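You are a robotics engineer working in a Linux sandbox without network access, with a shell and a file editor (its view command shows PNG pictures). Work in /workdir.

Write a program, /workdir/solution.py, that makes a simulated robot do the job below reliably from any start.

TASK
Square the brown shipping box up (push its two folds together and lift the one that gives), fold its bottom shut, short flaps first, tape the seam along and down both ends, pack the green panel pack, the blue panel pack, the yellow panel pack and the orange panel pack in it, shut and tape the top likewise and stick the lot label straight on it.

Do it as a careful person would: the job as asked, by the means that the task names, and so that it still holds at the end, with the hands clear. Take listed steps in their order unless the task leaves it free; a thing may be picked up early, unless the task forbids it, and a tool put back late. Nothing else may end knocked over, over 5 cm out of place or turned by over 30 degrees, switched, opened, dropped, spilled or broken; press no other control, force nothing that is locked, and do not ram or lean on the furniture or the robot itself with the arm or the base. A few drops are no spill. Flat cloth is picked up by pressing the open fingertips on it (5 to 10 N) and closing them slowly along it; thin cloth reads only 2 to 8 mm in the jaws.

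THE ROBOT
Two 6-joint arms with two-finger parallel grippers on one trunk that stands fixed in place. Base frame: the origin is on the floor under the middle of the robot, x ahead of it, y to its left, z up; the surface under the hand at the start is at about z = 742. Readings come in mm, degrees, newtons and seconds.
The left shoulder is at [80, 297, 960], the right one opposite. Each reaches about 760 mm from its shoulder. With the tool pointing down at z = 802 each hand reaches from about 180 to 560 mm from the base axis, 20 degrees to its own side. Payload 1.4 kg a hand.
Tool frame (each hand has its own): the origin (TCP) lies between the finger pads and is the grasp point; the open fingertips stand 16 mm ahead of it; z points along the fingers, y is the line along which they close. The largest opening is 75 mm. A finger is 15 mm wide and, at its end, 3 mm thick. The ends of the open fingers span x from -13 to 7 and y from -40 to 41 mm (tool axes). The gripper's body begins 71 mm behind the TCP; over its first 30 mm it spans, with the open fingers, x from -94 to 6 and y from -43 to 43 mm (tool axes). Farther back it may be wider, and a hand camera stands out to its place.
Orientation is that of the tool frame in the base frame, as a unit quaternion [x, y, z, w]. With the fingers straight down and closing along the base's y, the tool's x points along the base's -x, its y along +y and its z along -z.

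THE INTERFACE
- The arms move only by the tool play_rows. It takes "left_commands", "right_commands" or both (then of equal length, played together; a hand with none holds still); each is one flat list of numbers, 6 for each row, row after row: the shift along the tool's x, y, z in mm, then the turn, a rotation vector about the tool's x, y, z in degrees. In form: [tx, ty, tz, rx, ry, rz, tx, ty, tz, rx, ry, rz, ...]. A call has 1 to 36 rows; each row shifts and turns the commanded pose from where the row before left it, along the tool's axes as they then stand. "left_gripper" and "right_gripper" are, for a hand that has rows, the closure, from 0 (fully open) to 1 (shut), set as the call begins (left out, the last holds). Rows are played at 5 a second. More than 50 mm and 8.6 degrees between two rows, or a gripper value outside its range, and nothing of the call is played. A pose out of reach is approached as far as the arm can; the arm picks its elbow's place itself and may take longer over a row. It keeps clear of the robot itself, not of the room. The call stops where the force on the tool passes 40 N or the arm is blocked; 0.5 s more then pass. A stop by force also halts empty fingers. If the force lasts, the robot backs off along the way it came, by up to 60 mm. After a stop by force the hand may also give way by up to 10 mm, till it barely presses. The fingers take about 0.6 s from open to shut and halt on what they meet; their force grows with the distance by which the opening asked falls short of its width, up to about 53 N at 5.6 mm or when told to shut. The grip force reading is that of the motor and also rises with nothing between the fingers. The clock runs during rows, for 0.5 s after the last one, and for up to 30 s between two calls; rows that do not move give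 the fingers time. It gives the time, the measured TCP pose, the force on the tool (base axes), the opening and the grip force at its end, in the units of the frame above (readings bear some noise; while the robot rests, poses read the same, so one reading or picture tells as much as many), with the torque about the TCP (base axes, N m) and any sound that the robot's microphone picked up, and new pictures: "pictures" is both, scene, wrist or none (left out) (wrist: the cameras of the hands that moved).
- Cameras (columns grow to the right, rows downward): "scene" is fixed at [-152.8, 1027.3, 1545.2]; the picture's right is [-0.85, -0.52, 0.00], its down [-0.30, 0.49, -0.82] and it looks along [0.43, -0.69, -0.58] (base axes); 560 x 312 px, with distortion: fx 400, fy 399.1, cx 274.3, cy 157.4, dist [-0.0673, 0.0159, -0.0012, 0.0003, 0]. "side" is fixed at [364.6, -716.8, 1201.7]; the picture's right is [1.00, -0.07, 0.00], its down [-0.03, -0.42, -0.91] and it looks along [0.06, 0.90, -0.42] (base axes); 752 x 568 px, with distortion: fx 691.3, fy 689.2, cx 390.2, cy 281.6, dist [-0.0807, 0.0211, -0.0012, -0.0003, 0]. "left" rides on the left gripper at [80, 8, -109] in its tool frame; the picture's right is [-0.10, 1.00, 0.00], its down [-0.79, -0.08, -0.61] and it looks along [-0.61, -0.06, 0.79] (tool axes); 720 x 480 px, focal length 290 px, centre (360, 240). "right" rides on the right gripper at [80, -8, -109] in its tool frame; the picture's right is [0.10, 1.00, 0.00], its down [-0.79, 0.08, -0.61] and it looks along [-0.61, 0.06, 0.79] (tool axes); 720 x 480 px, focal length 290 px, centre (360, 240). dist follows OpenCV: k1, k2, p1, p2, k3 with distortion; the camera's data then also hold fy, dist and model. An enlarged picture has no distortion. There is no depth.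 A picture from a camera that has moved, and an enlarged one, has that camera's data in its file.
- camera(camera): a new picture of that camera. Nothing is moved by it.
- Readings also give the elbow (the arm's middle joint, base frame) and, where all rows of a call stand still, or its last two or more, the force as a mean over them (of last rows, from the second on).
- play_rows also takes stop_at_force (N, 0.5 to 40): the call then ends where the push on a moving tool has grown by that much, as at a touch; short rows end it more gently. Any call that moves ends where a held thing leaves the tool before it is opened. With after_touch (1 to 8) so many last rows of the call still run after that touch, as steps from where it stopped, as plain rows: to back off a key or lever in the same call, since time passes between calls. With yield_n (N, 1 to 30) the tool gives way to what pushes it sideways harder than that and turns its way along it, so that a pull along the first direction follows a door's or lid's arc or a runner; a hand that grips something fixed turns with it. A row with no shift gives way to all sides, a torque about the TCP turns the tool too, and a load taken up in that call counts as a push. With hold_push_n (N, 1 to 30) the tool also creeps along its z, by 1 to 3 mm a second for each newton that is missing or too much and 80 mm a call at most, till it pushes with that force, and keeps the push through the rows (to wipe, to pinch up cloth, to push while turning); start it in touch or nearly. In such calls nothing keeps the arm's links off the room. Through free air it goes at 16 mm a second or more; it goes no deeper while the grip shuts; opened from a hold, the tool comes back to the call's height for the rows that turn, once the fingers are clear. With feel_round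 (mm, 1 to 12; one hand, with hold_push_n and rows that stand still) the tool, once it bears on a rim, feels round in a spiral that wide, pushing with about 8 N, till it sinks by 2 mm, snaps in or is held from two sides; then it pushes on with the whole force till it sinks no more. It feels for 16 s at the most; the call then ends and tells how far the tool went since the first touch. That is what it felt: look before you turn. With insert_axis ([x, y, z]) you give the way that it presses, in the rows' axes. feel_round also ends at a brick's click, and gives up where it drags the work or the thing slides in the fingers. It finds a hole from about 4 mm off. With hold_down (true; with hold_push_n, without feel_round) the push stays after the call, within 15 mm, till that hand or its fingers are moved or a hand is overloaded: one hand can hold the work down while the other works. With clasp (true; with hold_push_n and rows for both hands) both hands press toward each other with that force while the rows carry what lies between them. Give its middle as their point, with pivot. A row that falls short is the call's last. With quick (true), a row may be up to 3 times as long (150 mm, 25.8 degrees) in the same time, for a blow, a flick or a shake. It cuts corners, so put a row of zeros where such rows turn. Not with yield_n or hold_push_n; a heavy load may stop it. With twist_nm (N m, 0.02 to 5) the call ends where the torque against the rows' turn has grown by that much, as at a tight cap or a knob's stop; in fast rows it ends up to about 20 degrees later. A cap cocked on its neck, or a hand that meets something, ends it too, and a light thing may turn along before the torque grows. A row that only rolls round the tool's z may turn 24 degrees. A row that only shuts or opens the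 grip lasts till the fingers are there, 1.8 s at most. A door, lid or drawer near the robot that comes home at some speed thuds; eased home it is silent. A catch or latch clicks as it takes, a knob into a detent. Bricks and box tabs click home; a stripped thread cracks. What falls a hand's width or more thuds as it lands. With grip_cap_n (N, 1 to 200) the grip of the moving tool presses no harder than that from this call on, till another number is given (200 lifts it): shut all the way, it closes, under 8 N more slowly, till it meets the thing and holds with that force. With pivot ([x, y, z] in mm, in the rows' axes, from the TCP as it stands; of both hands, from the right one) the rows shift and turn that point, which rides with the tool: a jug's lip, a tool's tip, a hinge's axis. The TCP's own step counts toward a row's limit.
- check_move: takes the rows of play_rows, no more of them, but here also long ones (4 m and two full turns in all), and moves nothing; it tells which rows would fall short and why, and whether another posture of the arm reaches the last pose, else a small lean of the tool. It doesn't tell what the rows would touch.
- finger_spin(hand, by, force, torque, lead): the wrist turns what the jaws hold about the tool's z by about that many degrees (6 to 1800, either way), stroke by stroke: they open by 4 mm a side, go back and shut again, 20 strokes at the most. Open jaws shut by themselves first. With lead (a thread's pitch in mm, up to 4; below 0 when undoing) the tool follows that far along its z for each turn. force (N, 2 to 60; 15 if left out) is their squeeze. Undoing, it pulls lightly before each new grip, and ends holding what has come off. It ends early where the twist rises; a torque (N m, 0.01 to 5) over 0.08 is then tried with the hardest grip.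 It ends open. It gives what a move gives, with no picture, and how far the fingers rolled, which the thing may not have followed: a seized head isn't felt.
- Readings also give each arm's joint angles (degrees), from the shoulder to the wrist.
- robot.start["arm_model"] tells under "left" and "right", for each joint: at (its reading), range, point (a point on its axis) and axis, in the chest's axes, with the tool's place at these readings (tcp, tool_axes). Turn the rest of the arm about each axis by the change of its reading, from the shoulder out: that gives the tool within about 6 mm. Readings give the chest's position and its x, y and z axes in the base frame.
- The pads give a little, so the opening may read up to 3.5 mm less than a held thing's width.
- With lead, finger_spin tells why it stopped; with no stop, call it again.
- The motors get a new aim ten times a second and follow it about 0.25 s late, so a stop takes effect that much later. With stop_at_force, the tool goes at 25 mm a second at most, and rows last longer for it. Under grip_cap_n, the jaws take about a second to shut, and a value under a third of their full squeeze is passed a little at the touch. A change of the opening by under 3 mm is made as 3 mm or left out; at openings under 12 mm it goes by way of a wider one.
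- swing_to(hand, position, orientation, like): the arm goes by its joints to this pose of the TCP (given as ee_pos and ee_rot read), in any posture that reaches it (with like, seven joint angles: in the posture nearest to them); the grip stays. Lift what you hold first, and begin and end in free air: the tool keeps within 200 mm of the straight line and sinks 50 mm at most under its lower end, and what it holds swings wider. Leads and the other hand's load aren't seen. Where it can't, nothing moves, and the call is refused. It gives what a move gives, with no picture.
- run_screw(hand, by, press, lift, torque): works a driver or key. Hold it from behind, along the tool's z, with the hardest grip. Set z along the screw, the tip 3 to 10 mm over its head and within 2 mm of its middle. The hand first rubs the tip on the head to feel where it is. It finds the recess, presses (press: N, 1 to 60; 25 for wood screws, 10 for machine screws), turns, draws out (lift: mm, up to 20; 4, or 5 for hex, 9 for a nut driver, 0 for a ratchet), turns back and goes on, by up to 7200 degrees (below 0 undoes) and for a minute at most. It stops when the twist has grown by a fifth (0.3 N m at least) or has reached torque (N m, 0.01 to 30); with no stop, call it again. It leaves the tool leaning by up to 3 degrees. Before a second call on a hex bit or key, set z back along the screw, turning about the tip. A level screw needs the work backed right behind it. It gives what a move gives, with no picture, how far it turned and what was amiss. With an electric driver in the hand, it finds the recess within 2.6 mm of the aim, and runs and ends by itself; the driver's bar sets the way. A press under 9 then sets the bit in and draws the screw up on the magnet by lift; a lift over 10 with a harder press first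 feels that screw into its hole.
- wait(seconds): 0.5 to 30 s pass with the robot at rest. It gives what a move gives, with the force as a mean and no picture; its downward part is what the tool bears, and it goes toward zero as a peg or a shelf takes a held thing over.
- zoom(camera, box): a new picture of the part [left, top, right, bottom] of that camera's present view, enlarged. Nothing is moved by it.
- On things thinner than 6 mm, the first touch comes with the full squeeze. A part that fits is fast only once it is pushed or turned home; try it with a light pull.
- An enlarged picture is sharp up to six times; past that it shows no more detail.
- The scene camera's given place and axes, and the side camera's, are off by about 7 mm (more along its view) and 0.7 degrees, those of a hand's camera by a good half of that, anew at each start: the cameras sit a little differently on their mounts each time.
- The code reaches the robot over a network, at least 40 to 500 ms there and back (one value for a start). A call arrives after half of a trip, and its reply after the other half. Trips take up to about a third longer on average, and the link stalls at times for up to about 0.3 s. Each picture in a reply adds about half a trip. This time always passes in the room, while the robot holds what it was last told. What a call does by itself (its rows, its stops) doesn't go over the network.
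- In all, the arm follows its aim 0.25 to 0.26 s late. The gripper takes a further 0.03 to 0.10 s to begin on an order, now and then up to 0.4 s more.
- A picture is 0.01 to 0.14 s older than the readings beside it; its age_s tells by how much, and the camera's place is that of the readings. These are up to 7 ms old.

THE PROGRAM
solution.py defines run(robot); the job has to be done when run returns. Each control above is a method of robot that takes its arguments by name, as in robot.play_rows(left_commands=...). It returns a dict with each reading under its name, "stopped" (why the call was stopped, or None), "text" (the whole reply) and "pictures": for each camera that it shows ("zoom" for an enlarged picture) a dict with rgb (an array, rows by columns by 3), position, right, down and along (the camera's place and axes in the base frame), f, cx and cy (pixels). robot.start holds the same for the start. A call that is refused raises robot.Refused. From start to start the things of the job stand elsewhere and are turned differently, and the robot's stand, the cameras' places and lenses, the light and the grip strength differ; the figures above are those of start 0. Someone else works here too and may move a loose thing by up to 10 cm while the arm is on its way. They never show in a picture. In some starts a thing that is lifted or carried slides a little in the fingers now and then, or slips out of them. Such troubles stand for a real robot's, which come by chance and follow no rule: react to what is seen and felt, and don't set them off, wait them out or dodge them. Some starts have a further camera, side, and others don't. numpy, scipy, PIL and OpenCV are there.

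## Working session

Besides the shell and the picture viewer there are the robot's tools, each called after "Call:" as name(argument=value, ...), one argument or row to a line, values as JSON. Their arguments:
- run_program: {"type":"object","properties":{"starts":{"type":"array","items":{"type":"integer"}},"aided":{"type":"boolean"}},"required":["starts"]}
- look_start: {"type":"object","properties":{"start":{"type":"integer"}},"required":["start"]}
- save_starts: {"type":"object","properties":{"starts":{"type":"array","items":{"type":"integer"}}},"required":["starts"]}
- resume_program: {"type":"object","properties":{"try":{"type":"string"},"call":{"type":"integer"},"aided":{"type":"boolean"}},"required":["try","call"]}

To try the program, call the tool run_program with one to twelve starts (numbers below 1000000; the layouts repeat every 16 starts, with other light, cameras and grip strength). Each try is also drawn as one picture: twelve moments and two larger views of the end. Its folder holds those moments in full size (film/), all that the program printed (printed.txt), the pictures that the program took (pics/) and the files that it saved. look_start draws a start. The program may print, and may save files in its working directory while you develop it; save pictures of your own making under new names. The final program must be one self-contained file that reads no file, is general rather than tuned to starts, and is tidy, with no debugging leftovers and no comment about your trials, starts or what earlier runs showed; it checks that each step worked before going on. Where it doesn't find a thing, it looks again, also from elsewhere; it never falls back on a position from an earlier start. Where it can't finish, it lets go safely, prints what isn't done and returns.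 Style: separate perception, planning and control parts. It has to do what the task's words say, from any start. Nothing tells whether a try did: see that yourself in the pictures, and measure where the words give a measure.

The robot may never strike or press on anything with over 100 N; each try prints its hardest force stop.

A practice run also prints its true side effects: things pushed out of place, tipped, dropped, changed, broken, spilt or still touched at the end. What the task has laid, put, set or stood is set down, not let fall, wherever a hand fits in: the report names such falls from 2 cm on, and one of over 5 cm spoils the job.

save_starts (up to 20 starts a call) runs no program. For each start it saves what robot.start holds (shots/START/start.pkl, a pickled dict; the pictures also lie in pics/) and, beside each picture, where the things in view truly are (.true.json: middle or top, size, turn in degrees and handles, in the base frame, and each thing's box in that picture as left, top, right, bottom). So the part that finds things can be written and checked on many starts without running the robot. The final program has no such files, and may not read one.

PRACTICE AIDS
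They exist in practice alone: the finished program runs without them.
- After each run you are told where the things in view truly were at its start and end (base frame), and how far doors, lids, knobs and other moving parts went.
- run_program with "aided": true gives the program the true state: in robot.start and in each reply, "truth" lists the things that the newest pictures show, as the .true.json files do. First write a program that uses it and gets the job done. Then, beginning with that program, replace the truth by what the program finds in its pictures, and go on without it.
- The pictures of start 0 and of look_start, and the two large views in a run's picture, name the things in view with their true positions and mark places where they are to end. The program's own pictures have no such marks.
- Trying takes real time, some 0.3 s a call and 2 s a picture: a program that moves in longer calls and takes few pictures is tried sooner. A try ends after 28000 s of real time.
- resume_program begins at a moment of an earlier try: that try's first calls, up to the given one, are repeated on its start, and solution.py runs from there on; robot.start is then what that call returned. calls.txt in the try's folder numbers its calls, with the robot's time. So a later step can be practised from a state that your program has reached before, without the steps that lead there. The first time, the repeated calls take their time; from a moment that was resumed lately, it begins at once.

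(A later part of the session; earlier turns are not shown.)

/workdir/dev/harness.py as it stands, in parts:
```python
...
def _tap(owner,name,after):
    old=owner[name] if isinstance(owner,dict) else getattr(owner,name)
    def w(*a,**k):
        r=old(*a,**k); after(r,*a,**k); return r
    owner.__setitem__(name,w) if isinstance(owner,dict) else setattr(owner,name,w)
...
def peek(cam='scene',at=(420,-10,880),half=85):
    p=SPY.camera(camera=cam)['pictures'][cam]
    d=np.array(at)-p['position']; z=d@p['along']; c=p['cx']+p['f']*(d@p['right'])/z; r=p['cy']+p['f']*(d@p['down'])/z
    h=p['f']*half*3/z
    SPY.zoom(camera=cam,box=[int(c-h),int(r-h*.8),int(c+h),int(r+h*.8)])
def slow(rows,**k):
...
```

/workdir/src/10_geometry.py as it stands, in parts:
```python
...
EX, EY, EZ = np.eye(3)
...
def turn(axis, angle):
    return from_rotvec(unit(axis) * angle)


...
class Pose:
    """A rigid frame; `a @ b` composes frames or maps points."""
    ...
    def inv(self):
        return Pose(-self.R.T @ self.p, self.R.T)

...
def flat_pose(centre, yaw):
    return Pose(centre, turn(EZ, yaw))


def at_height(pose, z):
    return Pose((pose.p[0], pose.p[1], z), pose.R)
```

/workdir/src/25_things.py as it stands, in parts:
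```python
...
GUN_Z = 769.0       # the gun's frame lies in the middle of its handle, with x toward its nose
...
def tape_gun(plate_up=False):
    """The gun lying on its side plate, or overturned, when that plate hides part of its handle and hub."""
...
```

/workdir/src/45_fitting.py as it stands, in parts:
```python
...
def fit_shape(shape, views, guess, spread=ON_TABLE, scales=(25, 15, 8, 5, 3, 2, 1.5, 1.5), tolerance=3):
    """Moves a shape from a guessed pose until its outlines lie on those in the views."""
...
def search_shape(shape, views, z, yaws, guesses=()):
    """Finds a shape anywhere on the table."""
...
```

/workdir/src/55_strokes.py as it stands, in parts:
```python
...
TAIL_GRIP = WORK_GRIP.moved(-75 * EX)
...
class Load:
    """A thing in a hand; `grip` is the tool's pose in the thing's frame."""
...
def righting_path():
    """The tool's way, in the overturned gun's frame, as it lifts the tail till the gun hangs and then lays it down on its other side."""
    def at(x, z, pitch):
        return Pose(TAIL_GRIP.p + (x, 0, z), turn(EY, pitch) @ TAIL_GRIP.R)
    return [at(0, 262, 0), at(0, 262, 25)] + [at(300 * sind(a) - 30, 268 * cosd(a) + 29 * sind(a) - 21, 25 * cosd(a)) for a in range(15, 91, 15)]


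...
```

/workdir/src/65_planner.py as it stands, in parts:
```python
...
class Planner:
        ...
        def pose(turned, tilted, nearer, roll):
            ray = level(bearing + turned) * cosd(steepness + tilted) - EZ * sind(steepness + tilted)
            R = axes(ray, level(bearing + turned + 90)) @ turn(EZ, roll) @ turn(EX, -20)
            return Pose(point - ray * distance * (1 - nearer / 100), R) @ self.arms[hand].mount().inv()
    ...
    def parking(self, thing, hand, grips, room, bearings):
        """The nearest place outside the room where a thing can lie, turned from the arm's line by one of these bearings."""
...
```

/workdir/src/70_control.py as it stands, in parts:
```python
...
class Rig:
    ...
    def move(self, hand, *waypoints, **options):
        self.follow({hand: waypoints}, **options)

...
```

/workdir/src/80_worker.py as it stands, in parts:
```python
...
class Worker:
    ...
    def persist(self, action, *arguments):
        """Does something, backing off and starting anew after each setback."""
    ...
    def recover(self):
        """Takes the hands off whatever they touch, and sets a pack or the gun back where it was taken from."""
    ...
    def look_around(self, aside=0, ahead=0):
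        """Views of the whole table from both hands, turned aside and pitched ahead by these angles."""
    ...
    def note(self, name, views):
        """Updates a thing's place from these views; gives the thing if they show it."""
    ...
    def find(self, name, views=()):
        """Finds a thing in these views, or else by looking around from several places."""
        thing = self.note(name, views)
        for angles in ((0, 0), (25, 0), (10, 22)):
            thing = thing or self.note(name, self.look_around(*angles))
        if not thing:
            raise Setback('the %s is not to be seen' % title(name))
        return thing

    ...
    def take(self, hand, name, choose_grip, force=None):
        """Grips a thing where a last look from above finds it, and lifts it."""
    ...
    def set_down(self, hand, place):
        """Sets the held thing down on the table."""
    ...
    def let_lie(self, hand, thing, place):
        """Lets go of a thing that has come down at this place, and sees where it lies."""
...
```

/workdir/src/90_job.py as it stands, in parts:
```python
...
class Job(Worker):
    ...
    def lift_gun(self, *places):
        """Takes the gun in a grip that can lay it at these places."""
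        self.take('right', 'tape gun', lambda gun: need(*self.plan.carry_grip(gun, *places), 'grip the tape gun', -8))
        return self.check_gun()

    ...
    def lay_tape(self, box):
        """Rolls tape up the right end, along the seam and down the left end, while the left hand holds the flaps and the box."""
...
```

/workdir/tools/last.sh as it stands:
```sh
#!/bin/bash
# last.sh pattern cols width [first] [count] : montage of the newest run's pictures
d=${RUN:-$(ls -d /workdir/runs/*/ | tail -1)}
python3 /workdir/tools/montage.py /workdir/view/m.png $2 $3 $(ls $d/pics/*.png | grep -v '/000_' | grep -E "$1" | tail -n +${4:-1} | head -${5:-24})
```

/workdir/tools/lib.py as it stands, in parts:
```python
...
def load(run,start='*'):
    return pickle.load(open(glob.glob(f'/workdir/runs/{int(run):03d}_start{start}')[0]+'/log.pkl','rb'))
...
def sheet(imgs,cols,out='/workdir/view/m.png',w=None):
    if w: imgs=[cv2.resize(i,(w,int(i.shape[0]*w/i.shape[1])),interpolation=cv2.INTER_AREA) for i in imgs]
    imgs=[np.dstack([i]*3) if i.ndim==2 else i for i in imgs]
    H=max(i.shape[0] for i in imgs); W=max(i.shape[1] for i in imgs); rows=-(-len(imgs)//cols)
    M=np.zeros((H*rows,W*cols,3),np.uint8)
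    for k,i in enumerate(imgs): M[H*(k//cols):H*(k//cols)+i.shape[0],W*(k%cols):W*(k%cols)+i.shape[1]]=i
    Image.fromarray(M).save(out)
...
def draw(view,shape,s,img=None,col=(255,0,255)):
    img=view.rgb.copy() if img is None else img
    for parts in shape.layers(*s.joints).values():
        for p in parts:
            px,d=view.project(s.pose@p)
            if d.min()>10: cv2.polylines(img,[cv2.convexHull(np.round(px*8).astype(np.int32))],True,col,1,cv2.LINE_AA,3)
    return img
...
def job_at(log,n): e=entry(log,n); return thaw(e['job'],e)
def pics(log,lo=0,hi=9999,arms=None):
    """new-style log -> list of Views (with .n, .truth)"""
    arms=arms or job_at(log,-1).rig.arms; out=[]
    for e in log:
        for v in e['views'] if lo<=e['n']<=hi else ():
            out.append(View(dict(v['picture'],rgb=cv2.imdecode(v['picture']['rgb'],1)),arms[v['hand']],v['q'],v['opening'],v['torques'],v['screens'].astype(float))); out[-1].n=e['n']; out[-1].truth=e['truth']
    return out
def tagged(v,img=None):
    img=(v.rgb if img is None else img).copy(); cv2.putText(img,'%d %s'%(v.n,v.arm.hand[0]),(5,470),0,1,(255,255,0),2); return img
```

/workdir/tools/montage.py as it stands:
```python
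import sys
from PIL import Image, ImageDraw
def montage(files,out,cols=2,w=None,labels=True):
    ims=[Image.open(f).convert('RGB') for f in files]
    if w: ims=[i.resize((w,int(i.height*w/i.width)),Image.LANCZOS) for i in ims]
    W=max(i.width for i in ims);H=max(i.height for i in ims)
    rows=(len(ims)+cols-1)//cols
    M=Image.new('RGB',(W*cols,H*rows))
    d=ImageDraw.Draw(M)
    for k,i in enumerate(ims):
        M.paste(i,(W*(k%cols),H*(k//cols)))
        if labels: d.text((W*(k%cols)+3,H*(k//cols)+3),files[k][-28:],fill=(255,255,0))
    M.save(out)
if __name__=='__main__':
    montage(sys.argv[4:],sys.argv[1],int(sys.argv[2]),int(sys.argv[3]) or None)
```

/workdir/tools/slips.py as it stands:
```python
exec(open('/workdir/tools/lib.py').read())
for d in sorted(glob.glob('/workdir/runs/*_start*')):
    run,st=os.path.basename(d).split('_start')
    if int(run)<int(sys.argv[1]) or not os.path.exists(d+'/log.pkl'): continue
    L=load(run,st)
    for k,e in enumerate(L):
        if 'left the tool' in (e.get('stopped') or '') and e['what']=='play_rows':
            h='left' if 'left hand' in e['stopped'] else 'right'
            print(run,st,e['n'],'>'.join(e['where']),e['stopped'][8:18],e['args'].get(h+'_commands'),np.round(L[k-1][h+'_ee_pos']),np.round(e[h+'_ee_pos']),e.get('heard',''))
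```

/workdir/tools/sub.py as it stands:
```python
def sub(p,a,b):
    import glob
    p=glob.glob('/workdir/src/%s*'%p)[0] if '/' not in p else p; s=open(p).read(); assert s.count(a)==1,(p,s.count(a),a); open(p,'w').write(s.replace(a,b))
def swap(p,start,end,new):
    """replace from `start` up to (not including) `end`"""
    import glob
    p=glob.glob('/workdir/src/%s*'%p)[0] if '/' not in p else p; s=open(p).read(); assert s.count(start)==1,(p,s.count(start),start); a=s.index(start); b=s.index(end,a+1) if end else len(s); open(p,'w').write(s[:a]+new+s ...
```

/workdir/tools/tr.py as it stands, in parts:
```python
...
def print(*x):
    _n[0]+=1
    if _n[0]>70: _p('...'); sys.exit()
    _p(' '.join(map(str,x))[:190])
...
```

View /workdir/runs/101_start165/film.png

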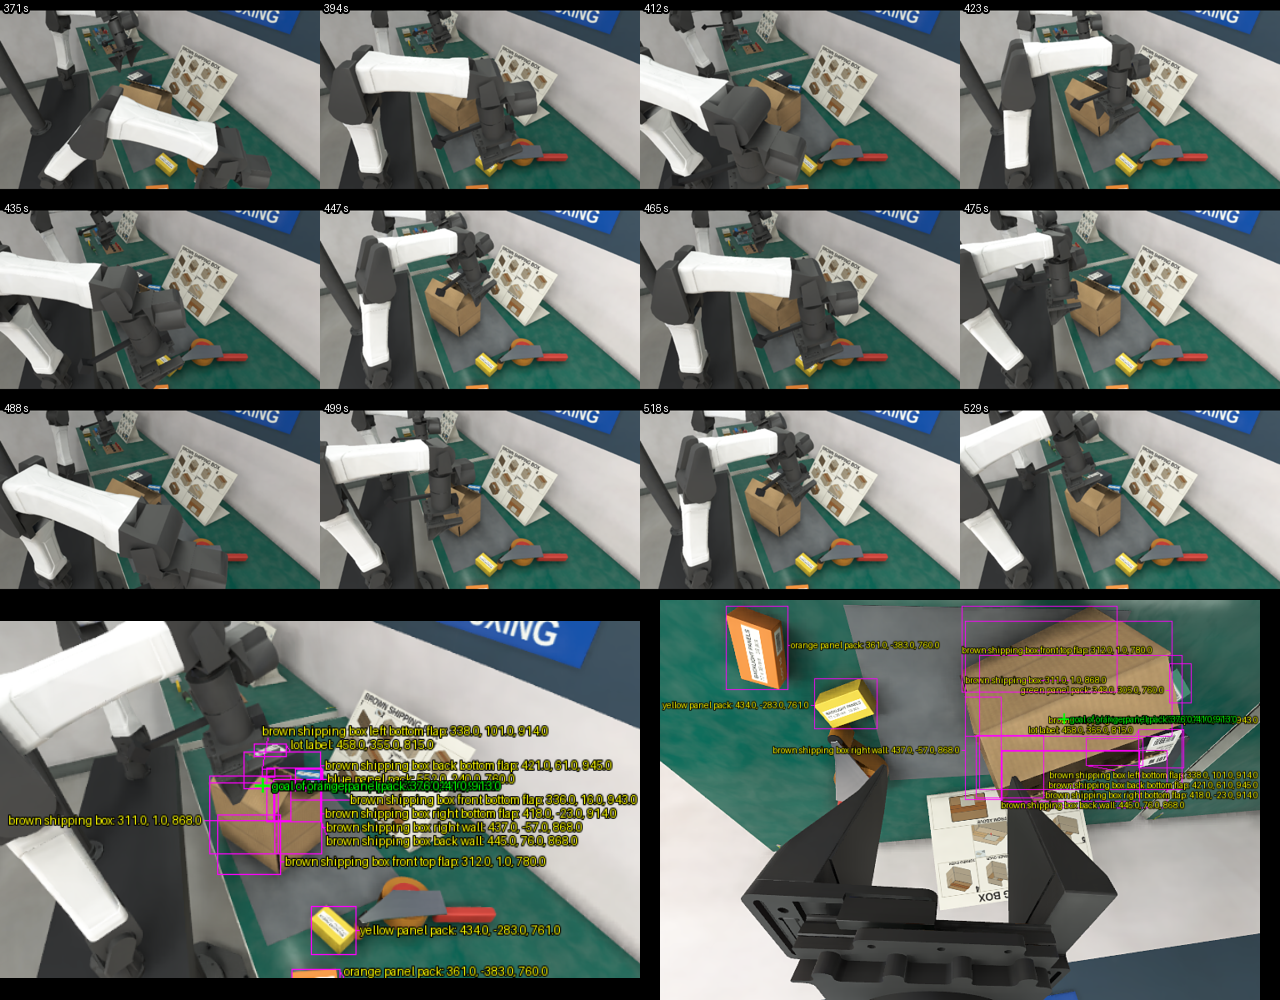

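```bash
cd /workdir && python3 tools/tr.py 101 165 208 214 -a -h -t gun | cut -c1-220; cat > dev/x9.py <<'EOF'
def main(job):
    SPY.camera(camera='right')
    for c in ('scene','side'):
        try: peek(c,at=(520,-170,1060),half=70)
        except Exception as e: print(e)
    r=SPY.wait(seconds=1); print(r['right_width'],r['right_grasp_force'],r['right_force'],r['right_ee_pos'],r['right_ee_rot'])
EOF
./build.py 90_165:208 dev/x9.py; python3 tools/slips.py 72 | tail -30 | cut -c1-220
```

```text
208 379s __init__    gun(573,-163,1105)y123 t92
209 380s main>recover LR  l[355,105,1085] F[-2,1,-3] w74.9 r[533,-177,1094] F[2,0,-4] w21.8 gun(550,-183,1112)y124 t92
210 383s find>look_around>travel L  l[241,360,1021] F[2,0,1] w74.9 
211 384s find>look_around>look L  l[241,360,1021] F[0,-1,0] w74.9 
212 384s locate>find>look_around    
213 385s look_around>travel>resync    gun(549,-186,1116)y120 t92
214 388s find>look_around>travel R  r[238,-359,1019] F[1,0,1] w74.9 
resume 090_start165 call 208 step 4
072 71 159 stand_up>move_box>make_room>move_pack>take_pack>take in row 7 ( 7 [314. 170. 772.] [313. 170. 828.] 
073 69 370 pack>go>travel in row 10  28 [ 354. -387.  829.] [ 457. -243.  940.] thud
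073 94 337 pack>take_pack>take in row 7 ( 7 [419. 408. 777.] [418. 405. 832.] 
075 89 255 tape>turn_gun>set_down>go>travel in row 11  19 [ 383. -379.  821.] [ 371. -376.  831.] 
075 92 168 tape>turn_gun>take in row 8 ( 8 [ 426. -458.  768.] [ 431. -458.  828.] 
081 84 134 stand_up>move_box>make_room>move_pack>take_pack>take in row 4 ( 7 [383. 132. 777.] [382. 128. 802.] 
083 100 126 stand_up>move_box>make_room>move_pack>take_pack>take in row 4 ( 7 [307. 126. 777.] [302. 129. 797.] 
083 110 79 square>lay_sleeve_out>make_room>move_pack>take_pack>take in row 4 ( 7 [ 347. -403.  760.] [ 340. -400.  780.] 
083 110 436 pack>take_pack>take in row 7 ( 7 [ 343. -371.  772.] [ 338. -369.  827.] 
083 110 599 tape>lay_tape>go>travel in row 28  30 [ 396. -513.  907.] [ 561. -188. 1063.] rip, snap, thud
083 111 584 recover in row 6 ( 7 [ 350. -457.  821.] [ 356. -466.  860.] 
083 96 351 pack>go>travel in row 6 ( 26 [ 318. -212.  829.] [ 365. -209.  892.] 
083 96 396 pack>go>travel in row 7 ( 25 [ 340. -212.  826.] [ 389. -212.  906.] 
084 132 136 stand_up>move_box>make_room>move_pack>take_pack>take in row 4 ( 7 [308. 127. 777.] [305. 131. 798.] 
084 134 306 pack>put_in>take_pack>take in row 7 ( 7 [477. 361. 774.] [474. 359. 830.] 
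084 134 440 pack>put_in>take_pack>take in row 7 ( 7 [ 515. -333.  778.] [ 515. -333.  835.] 
084 137 320 pack>put_in>move_pack>take_pack>take in row 6 ( 7 [374. 298. 773.] [378. 298. 820.] 
084 141 282 pack>put_in>take_pack>take in row 7 ( 7 [421. 203. 774.] [422. 204. 828.] 
087 151 293 recover>set_down>go>travel in row 26  36 [ 225.  150. 1087.] [ 491. -194. 1015.] thud
087 163 372 pack>put_in>go>travel in row 6 ( 36 [236. 254. 829.] [250. 249. 912.] thud
090 165 208 tape>lay_tape>go>travel in row 33  33 [ 485. -484.  917.] [ 555. -154. 1129.] thud
090 169 414 pack>put_in>go>travel in row 11  36 [ 256. -256.  829.] [ 311. -224.  948.] thud
090 179 383 pack>put_in>take_pack>take in row 7 ( 7 [277. 343. 774.] [275. 342. 831.] 
090 179 626 tape in row 7 ( 7 [ 246. -601.  824.] [ 254. -604.  923.] 
099 165 208 main>go>travel in row 33  33 [ 485. -484.  917.] [ 554. -155. 1128.] thud
```

Call:
resume_program(
  try="090_start165",
  call=208,
  aided=true,
)

```text
start 165: the program ran to its end; ended at 381 s after 6 calls; force stops 0; side effects: lot gun is still touched; picture: runs/102_start165/film.png
truly, at the start (base frame, mm): brown shipping box middle [485.0, 28.0, 744.0], turned -90.0 degrees; green panel pack middle [349.0, 305.0, 760.0], turned 62.0 degrees; brown shipping box inside top [441.0, 28.0, 820.0], turned -90.0 degrees; blue panel pack middle [552.0, 241.0, 760.0], turned -32.0 degrees; yellow panel pack middle [434.0, -283.0, 761.0], turned 116.0 degrees; orange panel pack middle [535.0, -287.0, 760.0], turned 172.0 degrees; lot label middle [458.0, 355.0, 815.0], turned -66.0 degrees; brown shipping box back bottom flap middle [397.0, -122.0, 753.0], turned to 0.0 degrees (shut 90.0, open 0.0); brown shipping box back wall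 middle [486.0, -122.0, 753.0], turned to 178.0 degrees (shut 90.0, open 0.0); brown shipping box right wall middle [486.0, -157.0, 746.0], turned to 2.0 degrees (shut 90.0, open 0.0); brown shipping box front bottom flap middle [397.0, 28.0, 744.0], turned to 0.0 degrees (shut 90.0, open 0.0); brown shipping box left bottom flap middle [400.0, 63.0, 750.0], turned to 0.0 degrees (shut 90.0, open 0.0); brown shipping box back top flap middle [575.0, -121.0, 753.0], turned to 0.0 degrees (shut 90.0, open 0.0); brown shipping box left wall middle [485.0, 63.0, 750.0], turned to 2.0 degrees (shut 90.0, open 0.0); label feeder middle [493.0, 371.0, 777.0], turned -66.0 degrees; brown shipping box front top flap middle [574.0, 29.0, 744.0], turned to 0.0 degrees (shut 90.0, open 0.0)
truly, at the end (base frame, mm): brown shipping box middle [366.0, -55.0, 868.0], turned -45.0 degrees; green panel pack middle [349.0, 305.0, 760.0], turned 62.0 degrees; brown shipping box inside top [420.0, -1.0, 913.0], turned -45.0 degrees; blue panel pack middle [552.0, 240.0, 760.0], turned -32.0 degrees; yellow panel pack middle [434.0, -283.0, 761.0], turned 116.0 degrees; orange panel pack middle [361.0, -383.0, 760.0], turned 165.0 degrees; lot label middle [458.0, 355.0, 815.0], turned -66.0 degrees; red tape gun middle [576.0, -162.0, 1010.0], turned 122.0 degrees; brown shipping box left bottom flap middle [369.0, 48.0, 914.0], turned to 92.3 degrees (shut 90.0, open 0.0); brown shipping box back bottom flap middle [458.0, 29.0, 944.0], turned to 48.6 degrees (shut 90.0, open 0.0); brown shipping box front bottom flap middle [387.0, -34.0, 943.0], turned to 50.8 degrees (shut 90.0, open 0.0); brown shipping box left wall middle [343.0, 76.0, 868.0], turned to 87.4 degrees (shut 90.0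, open 0.0); brown shipping box right bottom flap middle [476.0, -54.0, 914.0], turned to 91.9 degrees (shut 90.0, open 0.0); brown shipping box back wall middle [479.0, 49.0, 868.0], turned to 92.6 degrees (shut 90.0, open 0.0); brown shipping box right wall middle [502.0, -82.0, 868.0], turned to 87.4 degrees (shut 90.0, open 0.0); brown shipping box left top flap middle [343.0, 76.0, 784.0], turned to -0.0 degrees (shut 90.0, open 0.0)
truly, parts that move: brown shipping box back bottom flap turns from 90 (shut) to 0 (open) degrees: 0 at the start, 0 to 48.6 on the way, 48.6 at the end; brown shipping box back wall turns from 90 (shut) to 0 (open) degrees: 178 at the start, 92.6 to 178 on the way, 92.6 at the end; brown shipping box right wall turns from 90 (shut) to 0 (open) degrees: 2 at the start, 2 to 87.4 on the way, 87.4 at the end; brown shipping box front bottom flap turns from 90 (shut) to 0 (open) degrees: 0 at the start, 0 to 50.8 on the way, 50.8 at the end; brown shipping box left bottom flap turns from 90 (shut) to 0 (open) degrees: 0 at the start, 0 to 92.3 on the way, 92.3 at the end; brown shipping box back top flap turns from 90 (shut) to 0 (open) degrees: 0 at the start, 0 to 0 on the way, 0 at the end; brown shipping box left wall turns from 90 (shut) to 0 (open) degrees: 2 at the start, 2 to 87.4 on the way, 87.4 at the end; brown shipping box front top flap turns from 90 (shut) to 0 (open) degrees: 0 at the start, 0 to 0 on the way, 0 at the end
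[212] -34 is not a number from 0 to 568
[213] 21.8 55.2 [0.4, 0.0, -3.5] [555.3, -153.9, 1088.2] [-0.208, 0.639, 0.323, 0.667]
```

```bash
cd /workdir && ls runs/102_start165/pics; tools/last.sh "*" 2 640
```

```text
247_right.json
247_right.png
248_scene.json
248_scene.png
249_zoom.json
249_zoom.png
250_side.json
250_side.pnggrep: warning: * at start of expression
```

View /workdir/view/m.png

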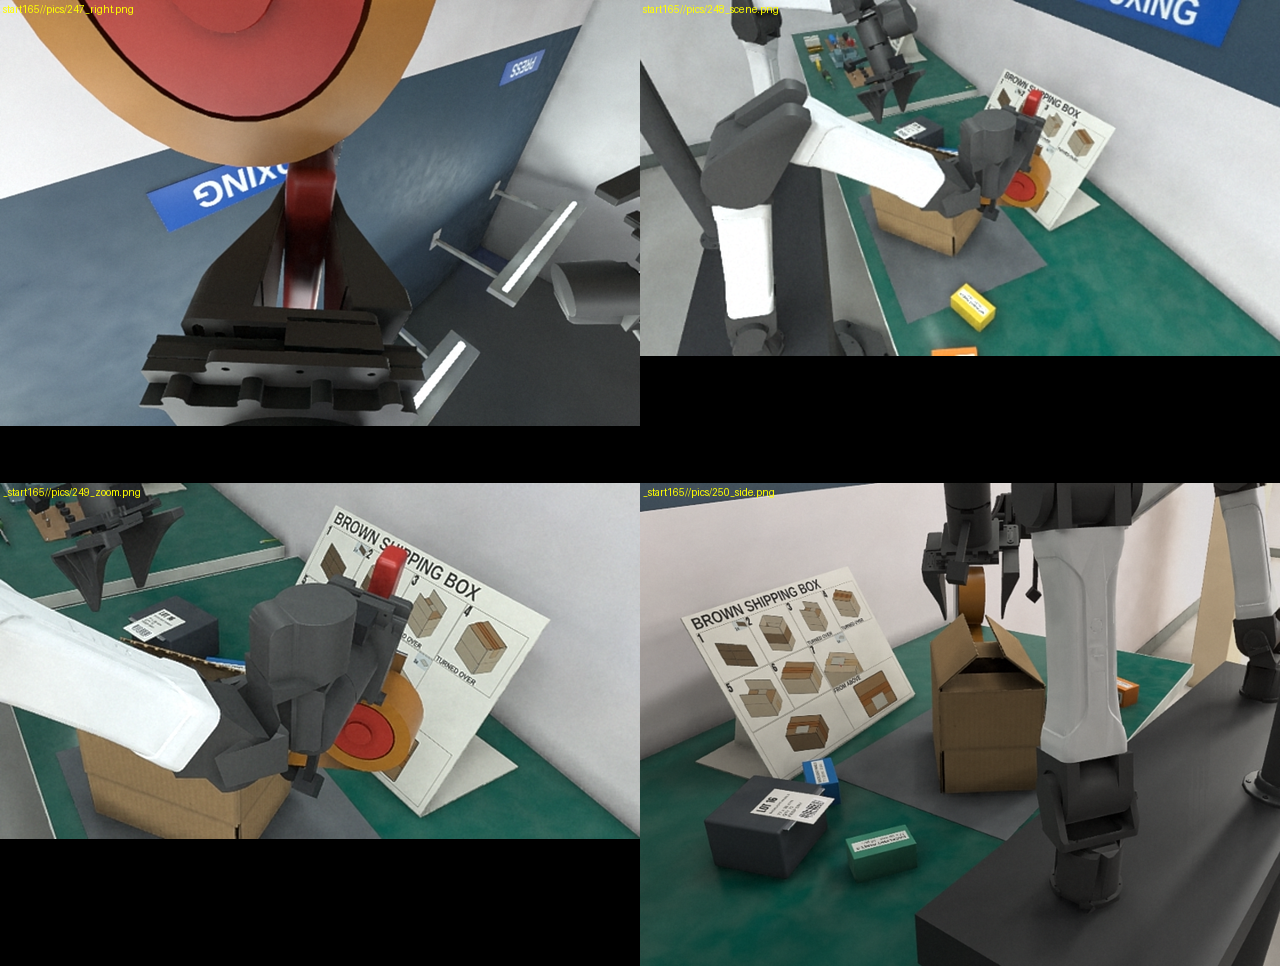

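```bash
cd /workdir && cat dev/x7.py; cat > dev/x8.py <<'EOF'
def main(job):
    old=job.scene['tape gun']; g=tape_gun(); g.source=old.source; job.scene['tape gun']=g
    job.rig.loads['right']=Load(g,job.rig.loads['right'].grip)
    SPY.step=4
    try: job.lay_tape(job.scene['box'].pose)
    except Setback as e: print(e)
    job.recover()
    _tap(Worker,'let_lie',lambda r,*a:peek(at=tuple(r.pose.p),half=100))
    g=job.persist(job.upright_gun)
    print(g.pose.p,g.pose.yaw)
EOF
sed -i 's/SPY.zoom(camera=cam,box=\[int(c-h),int(r-h\*.8),int(c+h),int(r+h\*.8)\])/H,W=p["rgb"].shape[:2]\n    try: SPY.zoom(camera=cam,box=[max(0,int(c-h)),max(0,int(r-h*.8)),min(W,int(c+h)),min(H,int(r+h*.8))])\n    except Exception: pass/' dev/harness.py
./build.py 90_165:207 dev/x8.py
cat > /tmp/a.py <<'EOF'
exec(open('/workdir/tools/plan.py').read())
log=load(101,165); job=job_at(log,-1); s=job.scene
V=[v for v in pics(log,208,283) if v.arm.hand=='right']
g=tape_gun(True); P=flat_pose((717,-347,761),162)
for k in range(3):
    vs=V[4*k:4*k+4]; f=fit_shape(g.shape,vs,P); print(k,f.share,f.length,f.doubt,f.pose.p); f=search_shape(g.shape,vs,g.z,g.yaws);print('  ',f.share,f.length,f.doubt,f.pose.p)
f=search_shape(g.shape,V,g.z,g.yaws);print('all',f.share,f.length,f.doubt,f.pose.p)
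f=fit_shape(g.shape,V,P)
sheet([tagged(v,draw(v,g.shape,f)) for v in V],4,w=400)
EOF
python3 /tmp/a.py; sed -n 1,130p src/45_fitting.py
```

```text
def main(job):
    box=job.scene['box'].pose; rig=job.rig
    slow(3,at=(520,-230,950),half=110)
    _tap(Rig,'call',lambda *a,**k:print(rig.reading['right_ee_pos'],rig.reading['right_width'],rig.angles('right'),rig.reading['right_force'],rig.reading['right_grasp_force']))
    job.go('right', taping_strokes(box, rig.loads['right'].grip)['ready'][0])
resume 090_start165 call 207 step 4
0 1.0 153.64588953248568 3.1785008181334473 [ 713.3 -348.3  761.1]
   1.0 153.65510906536298 3.1988205914153296 [ 713.  -348.3  761.3]
1 1.0 49.93353374882276 24.35129799205417 [ 717.6 -344.8  761. ]
   0.23860970723625605 44.15639815961276 26.024794123327013 [ 594.6 -279.2  761. ]
2 0.8023995925007287 396.7238331270412 1.7573256799834396 [ 716.7 -346.5  761.3]
   0.8023946912137916 396.81100224034174 1.780496663473167 [ 716.5 -346.4  761.4]
all 0.9186538758830372 627.9019218241361 1.4657739559307146 [ 717.  -346.8  760.3]
# ======================================================================================
# Perception: fitting shapes to coloured outlines
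# ======================================================================================

ON_TABLE = vec(60, 60, 1.5, 0, 0, 30)       # how far a thing may have shifted and turned, in its own axes


class Sighting:
    """A fitted pose and joints, the share and length of the outline that agree with them, and their uncertainty."""

    def __init__(self, pose, joints, share, length, doubt):
        self.pose, self.joints, self.share, self.length, self.doubt = pose, joints, share, length, doubt

    def sound(self, share=.6, doubt=3.0):
        return self.share >= share and self.doubt <= doubt and self.length > 100


def outline_samples(view, parts, known):
    """Points on the visible outline of a union of convex parts: their weights on the corners, and the mm that each stands for."""
    pixels, depths = view.project(np.vstack(parts))
    starts = np.cumsum([0] + [len(part) for part in parts])
    hulls = [start + cv2.convexHull(pixels[start:end].astype(np.float32), returnPoints=False)[:, 0]
             for start, end in zip(starts, starts[1:]) if depths[start:end].min() > 10]
    covered = np.zeros_like(known)
    weights, lengths = [np.zeros((0, len(pixels)))], []
    for hull in hulls:
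        cv2.fillConvexPoly(covered, np.round(np.clip(pixels[hull], -9000, 9000)).astype(np.int32), 1)
        for i, j in zip(hull, np.roll(hull, 1)):
            length = np.linalg.norm(pixels[i] - pixels[j]) * np.sqrt(depths[i] * depths[j]) / view.f
            count = int(np.clip(length / 7, 1, 16))
            part = (np.arange(count) + .5) / count
            weights.append(np.zeros((count, len(pixels))))
            weights[-1][:, i], weights[-1][:, j] = part, 1 - part
            lengths += [length / count] * count
    weights = np.vstack(weights)
    seen = view.sample(known * (1 - cv2.erode(covered, np.ones((5, 5)))), weights @ np.vstack(parts)) > .9
    return weights[seen], np.array(lengths)[seen]


def fit_shape(shape, views, guess, spread=ON_TABLE, scales=(25, 15, 8, 5, 3, 2, 1.5, 1.5), tolerance=3):
    """Moves a shape from a guessed pose until its outlines lie on those in the views."""
    spreads = np.r_[spread, shape.spreads]
    basis = np.diag(spreads)[spreads > 0]

    def placed(state):
        change = state @ basis
        pose, joints = guess @ Pose(change[:3], from_rotvec(change[3:6])), shape.joints + change[6:]
        return pose, joints, {colour: [pose @ part for part in parts] for colour, parts in shape.layers(*joints).items()}

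    state, probe = np.zeros(len(basis)), np.diag(.4 / spreads[spreads > 0])
    for scale in scales:
        variants = [placed(state + change)[2] for change in np.vstack([0 * state, probe])]
        misses, lengths = [], []
        for colour, parts in variants[0].items():
            corners = np.array([np.vstack(variant[colour]) for variant in variants])
            for view in views:
                distance, known = view.outline(colour)
                weights, length = outline_samples(view, parts, known)
                misses.append(view.sample(distance, weights @ corners) * view.project(weights @ corners[0])[1] / view.f)
                lengths.append(length)
        misses, lengths = np.hstack(misses), np.concatenate(lengths)
        slopes = (misses[1:] - misses[0]) / np.diag(probe)[:, None]
        weighted = slopes * lengths / 30 / (1 + (misses[0] / scale) ** 2) ** 2 / (scale / 1.5) ** 2
        covariance = np.linalg.inv(weighted @ slopes.T + np.eye(len(state)))
        state = state - covariance @ (weighted @ misses[0] + state)
    agreeing = lengths @ (np.abs(misses[0]) < tolerance)
    doubt = np.sqrt(np.diag(basis.T @ covariance @ basis)[:6].max())
    return Sighting(*placed(state)[:2], agreeing / max(lengths.sum(), 1), agreeing, doubt)


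class Chart:
    """A top view of the table's reachable part, as a grid of cells."""

    CELL, ORIGIN, CELLS = 4.0, vec(80, -900), (200, 450)

    @classmethod
    def points(cls, z):
        cells = np.moveaxis(np.indices(cls.CELLS), 0, -1)
        return np.dstack([cls.ORIGIN + cls.CELL * cells, np.full(cls.CELLS, z)])

    @classmethod
    def votes(cls, views, colour, z):
        """For each cell at this height, from -1 to 1, how far the views agree that it has this colour."""
        points = cls.points(z)
        total, count = 0, .3
        for view in views:
            known = view.known(colour)
            total += view.sample(known * (2 * view.masks[colour].astype(np.float32) - 1), points)
            count += view.sample(known, points)
        return total / count


def likely_poses(shape, views, z, yaws, count=9):
    """The places on the table where a shape's top view matches the colours best."""
    layers = shape.layers(*shape.joints)
    reach = int(max(np.linalg.norm(np.vstack(parts)[:, :2], axis=1).max() for parts in layers.values()) / Chart.CELL) + 5
    scores = np.zeros((len(yaws),) + Chart.CELLS, np.float32)
    for weight, (colour, parts) in zip((1, .6), layers.items()):
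        low, high = np.percentile(parts[0][:, 2], (0, 100)) + z
        votes = np.min([Chart.votes(views, colour, height) for height in ((low, high) if high - low > 90 else (high,))], axis=0)
        for score, yaw in zip(scores, yaws):
            inside = np.zeros((2 * reach + 1,) * 2, np.float32)
            for part in parts:
                cells = (flat_pose((0, 0, 0), yaw) @ part)[:, 1::-1] / Chart.CELL + reach
                cv2.fillConvexPoly(inside, cv2.convexHull(np.round(cells).astype(np.int32)), 1)
            rim = cv2.dilate(inside, np.ones((7, 7))) - inside
            score += weight * cv2.filter2D(votes, -1, inside / inside.sum() - rim / rim.sum(), borderType=cv2.BORDER_CONSTANT)
    poses = []
    for _ in range(count):
        k, i, j = np.unravel_index(scores.argmax(), scores.shape)
        poses.append(flat_pose((*(Chart.ORIGIN + Chart.CELL * vec(i, j)), z), yaws[k]))
        scores[:, max(i - 6, 0):i + 7, max(j - 6, 0):j + 7] = -9
    return poses


def best_sighting(sightings):
    return max(sightings, key=lambda s: s.share * min(1, 3 / s.doubt) * s.length ** .2)


def search_shape(shape, views, z, yaws, guesses=()):
    """Finds a shape anywhere on the table."""
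    sightings = []
    for pose in [at_height(guess, z) for guess in guesses] + likely_poses(shape, views, z, yaws):
        sightings.append(fit_shape(shape, views, pose))
        sighting = best_sighting(sightings)
        if len(sightings) >= len(guesses) + 3 and sighting.sound(.75):
            break
    return best_sighting([sighting, fit_shape(shape, views, sighting.pose)])
```

View /workdir/view/m.png

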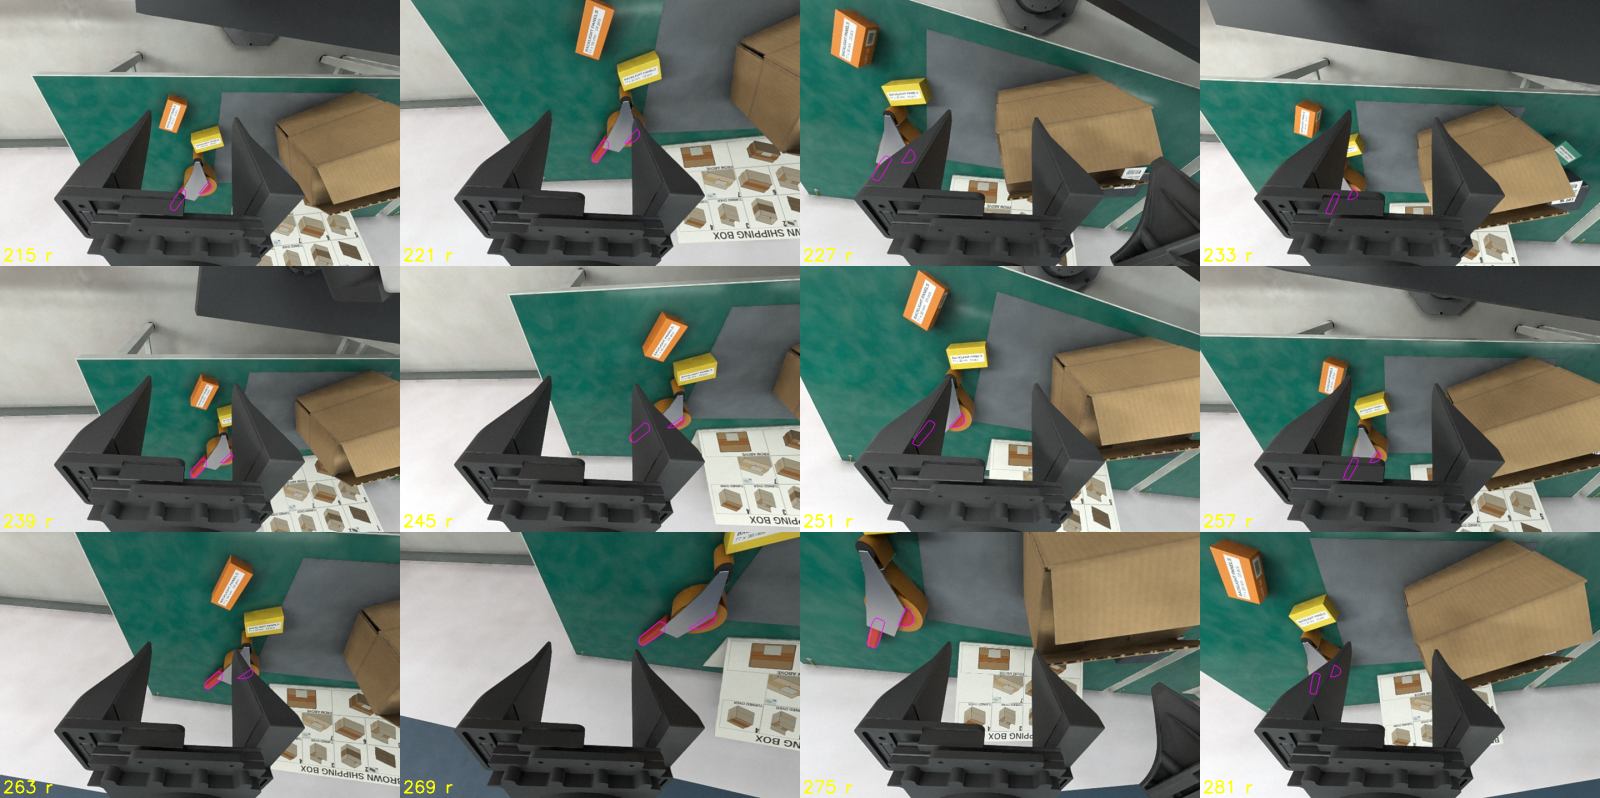

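```bash
cd /workdir && cat > /tmp/e.py <<'EOF'
exec(open('/workdir/tools/sub.py').read())
sub('80','''        thing = self.note(name, views)
        for angles in ((0, 0), (25, 0), (10, 22)):
            thing = thing or self.note(name, self.look_around(*angles))
''','''        thing, further = self.note(name, views), []
        for angles in ((0, 0), (25, 0), (10, 22)):
            if not thing:
                further += self.look_around(*angles)
                thing = self.note(name, further)
''')
EOF
python3 /tmp/e.py; ./build.py 90_165:207 dev/x8.py
```

```text
resume 090_start165 call 207 step 4
```

Call:
resume_program(
  try="090_start165",
  call=207,
  aided=true,
)

```text
start 165: the program ran to its end; ended at 457 s after 33 calls; force stops 0; side effects: none; picture: runs/103_start165/film.png
truly, at the start (base frame, mm): brown shipping box middle [485.0, 28.0, 744.0], turned -90.0 degrees; green panel pack middle [349.0, 305.0, 760.0], turned 62.0 degrees; brown shipping box inside top [441.0, 28.0, 820.0], turned -90.0 degrees; blue panel pack middle [552.0, 241.0, 760.0], turned -32.0 degrees; yellow panel pack middle [434.0, -283.0, 761.0], turned 116.0 degrees; orange panel pack middle [535.0, -287.0, 760.0], turned 172.0 degrees; lot label middle [458.0, 355.0, 815.0], turned -66.0 degrees; brown shipping box back bottom flap middle [397.0, -122.0, 753.0], turned to 0.0 degrees (shut 90.0, open 0.0); brown shipping box back wall middle [486.0, -122.0, 753.0], turned to 178.0 degrees (shut 90.0, open 0.0); brown shipping box right wall middle [486.0, -157.0, 746.0], turned to 2.0 degrees (shut 90.0, open 0.0); brown shipping box front bottom flap middle [397.0, 28.0, 744.0], turned to 0.0 degrees (shut 90.0, open 0.0); brown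 shipping box left bottom flap middle [400.0, 63.0, 750.0], turned to 0.0 degrees (shut 90.0, open 0.0); brown shipping box back top flap middle [575.0, -121.0, 753.0], turned to 0.0 degrees (shut 90.0, open 0.0); brown shipping box left wall middle [485.0, 63.0, 750.0], turned to 2.0 degrees (shut 90.0, open 0.0); label feeder middle [493.0, 371.0, 777.0], turned -66.0 degrees; brown shipping box front top flap middle [574.0, 29.0, 744.0], turned to 0.0 degrees (shut 90.0, open 0.0)
truly, at the end (base frame, mm): brown shipping box middle [365.0, -57.0, 868.0], turned -44.0 degrees; green panel pack middle [349.0, 305.0, 760.0], turned 62.0 degrees; brown shipping box inside top [418.0, -1.0, 913.0], turned -44.0 degrees; blue panel pack middle [552.0, 240.0, 760.0], turned -32.0 degrees; yellow panel pack middle [434.0, -283.0, 761.0], turned 116.0 degrees; orange panel pack middle [361.0, -383.0, 760.0], turned 165.0 degrees; lot label middle [458.0, 355.0, 815.0], turned -66.0 degrees; red tape gun middle [506.0, -425.0, 769.0], turned 48.0 degrees; brown shipping box left wall middle [339.0, 74.0, 868.0], turned to 87.4 degrees (shut 90.0, open 0.0); label feeder middle [493.0, 371.0, 777.0], turned -66.0 degrees; brown shipping box left bottom flap middle [366.0, 46.0, 914.0], turned to 92.3 degrees (shut 90.0, open 0.0); brown shipping box left top flap middle [339.0, 74.0, 784.0], turned to -0.0 degrees (shut 90.0, open 0.0); brown shipping box right top flap middle [501.0, -81.0, 784.0], turned to -0.0 degrees (shut 90.0, open 0.0); brown shipping box right wall middle [501.0, -81.0, 868.0], turned to 87.4 degrees (shut 90.0, open 0.0); brown shipping box back bottom flap middle [449.0, 22.0, 919.0], turned to 90.1 degrees (shut 90.0, open 0.0); brown shipping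 box back wall middle [475.0, 50.0, 868.0], turned to 92.6 degrees (shut 90.0, open 0.0)
truly, parts that move: brown shipping box back bottom flap turns from 90 (shut) to 0 (open) degrees: 0 at the start, 0 to 90.1 on the way, 90.1 at the end; brown shipping box back wall turns from 90 (shut) to 0 (open) degrees: 178 at the start, 92.6 to 178 on the way, 92.6 at the end; brown shipping box right wall turns from 90 (shut) to 0 (open) degrees: 2 at the start, 2 to 87.4 on the way, 87.4 at the end; brown shipping box front bottom flap turns from 90 (shut) to 0 (open) degrees: 0 at the start, 0 to 90.4 on the way, 90.3 at the end; brown shipping box left bottom flap turns from 90 (shut) to 0 (open) degrees: 0 at the start, 0 to 92.3 on the way, 92.3 at the end; brown shipping box back top flap turns from 90 (shut) to 0 (open) degrees: 0 at the start, -0.3 to 0 on the way, -0.3 at the end; brown shipping box left wall turns from 90 (shut) to 0 (open) degrees: 2 at the start, 2 to 87.4 on the way, 87.4 at the end; brown shipping box front top flap turns from 90 (shut) to 0 (open) degrees: 0 at the start, 0 to 1.2 on the way, 1.2 at the end
[240] [ 454.1 -504.2  769. ] 48.44529580354669
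```

```bash
cd /workdir && cat > dev/x8.py <<'EOF'
def main(job):
    SPY.step=4; self=job
    _tap(Worker,'let_lie',lambda r,*a:peek(at=tuple(r.pose.p),half=100))
    load=job.lift_gun()
    job.set_down('right', job.plan.parking(load.thing,'right',[load.grip,TAIL_GRIP,*righting_path()[1::3]],job.room,(-120,-135)))
    self.take('right', 'tape gun', lambda gun: TAIL_GRIP, 10)
    load = self.rig.loads['right']
    load.centre, path = 0 * EZ, [load.thing.source @ pose for pose in righting_path()]
    for p in path:
        self.rig.move('right', p, step=12); peek(at=tuple(load.thing.source@(100,0,80)),half=90)
        print(job.rig.reading['right_width'],job.rig.reading['right_force'])
    self.let_lie('right', tape_gun(True), at_height(path[-1] @ Pose(R=turn(EZ, 180)) @ TAIL_GRIP.inv(), GUN_Z))
    g=job.persist(job.upright_gun)
    print(g.pose.p,g.pose.yaw)
EOF
./build.py 103_165:240 dev/x8.py
```

```text
resume 103_start165 call 240 step 4
```

Call:
resume_program(
  try="103_start165",
  call=240,
  aided=true,
)

```text
start 165: the program ran to its end; ended at 476 s after 13 calls; force stops 0; side effects: none; picture: runs/104_start165/film.png
truly, at the start (base frame, mm): brown shipping box middle [485.0, 28.0, 744.0], turned -90.0 degrees; green panel pack middle [349.0, 305.0, 760.0], turned 62.0 degrees; brown shipping box inside top [441.0, 28.0, 820.0], turned -90.0 degrees; blue panel pack middle [552.0, 241.0, 760.0], turned -32.0 degrees; yellow panel pack middle [434.0, -283.0, 761.0], turned 116.0 degrees; orange panel pack middle [535.0, -287.0, 760.0], turned 172.0 degrees; lot label middle [458.0, 355.0, 815.0], turned -66.0 degrees; brown shipping box back bottom flap middle [397.0, -122.0, 753.0], turned to 0.0 degrees (shut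 90.0, open 0.0); brown shipping box back wall middle [486.0, -122.0, 753.0], turned to 178.0 degrees (shut 90.0, open 0.0); brown shipping box right wall middle [486.0, -157.0, 746.0], turned to 2.0 degrees (shut 90.0, open 0.0); brown shipping box front bottom flap middle [397.0, 28.0, 744.0], turned to 0.0 degrees (shut 90.0, open 0.0); brown shipping box left bottom flap middle [400.0, 63.0, 750.0], turned to 0.0 degrees (shut 90.0, open 0.0); brown shipping box back top flap middle [575.0, -121.0, 753.0], turned to 0.0 degrees (shut 90.0, open 0.0); brown shipping box left wall middle [485.0, 63.0, 750.0], turned to 2.0 degrees (shut 90.0, open 0.0); label feeder middle [493.0, 371.0, 777.0], turned -66.0 degrees; brown shipping box front top flap middle [574.0, 29.0, 744.0], turned to 0.0 degrees (shut 90.0, open 0.0)
truly, at the end (base frame, mm): brown shipping box middle [365.0, -56.0, 868.0], turned -44.0 degrees; green panel pack middle [349.0, 305.0, 760.0], turned 62.0 degrees; brown shipping box inside top [418.0, -1.0, 913.0], turned -44.0 degrees; blue panel pack middle [552.0, 240.0, 760.0], turned -32.0 degrees; yellow panel pack middle [434.0, -283.0, 761.0], turned 116.0 degrees; orange panel pack middle [361.0, -383.0, 760.0], turned 165.0 degrees; lot label middle [458.0, 355.0, 815.0], turned -66.0 degrees; red tape gun middle [500.0, -434.0, 769.0], turned 49.0 degrees; brown shipping box left wall middle [340.0, 74.0, 868.0], turned to 87.4 degrees (shut 90.0, open 0.0); label feeder middle [493.0, 371.0, 777.0], turned -66.0 degrees; brown shipping box left bottom flap middle [366.0, 47.0, 914.0], turned to 92.3 degrees (shut 90.0, open 0.0); brown shipping box left top flap middle [340.0, 74.0, 784.0], turned to -0.0 degrees (shut 90.0, open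 0.0); brown shipping box back bottom flap middle [449.0, 22.0, 919.0], turned to 90.2 degrees (shut 90.0, open 0.0); brown shipping box back wall middle [476.0, 50.0, 868.0], turned to 92.6 degrees (shut 90.0, open 0.0); brown shipping box right wall middle [501.0, -81.0, 868.0], turned to 87.4 degrees (shut 90.0, open 0.0); brown shipping box right top flap middle [501.0, -81.0, 784.0], turned to -0.0 degrees (shut 90.0, open 0.0)
truly, parts that move: brown shipping box back bottom flap turns from 90 (shut) to 0 (open) degrees: 0 at the start, 0 to 90.2 on the way, 90.2 at the end; brown shipping box back wall turns from 90 (shut) to 0 (open) degrees: 178 at the start, 92.6 to 178 on the way, 92.6 at the end; brown shipping box right wall turns from 90 (shut) to 0 (open) degrees: 2 at the start, 2 to 87.4 on the way, 87.4 at the end; brown shipping box front bottom flap turns from 90 (shut) to 0 (open) degrees: 0 at the start, 0 to 90.4 on the way, 90.3 at the end; brown shipping box left bottom flap turns from 90 (shut) to 0 (open) degrees: 0 at the start, 0 to 92.3 on the way, 92.3 at the end; brown shipping box back top flap turns from 90 (shut) to 0 (open) degrees: 0 at the start, -0.3 to 0 on the way, -0.3 at the end; brown shipping box left wall turns from 90 (shut) to 0 (open) degrees: 2 at the start, 2 to 87.4 on the way, 87.4 at the end; brown shipping box front top flap turns from 90 (shut) to 0 (open) degrees: 0 at the start, 0 to 1.2 on the way, 1.2 at the end
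[253] EXC step 4 Setback('a move was stopped in row 8 (right hand): the held thing left the tool')
[253] ['lift_gun:2476', 'take:2104', 'move:1878', 'follow:1875', 'play:1833']
```

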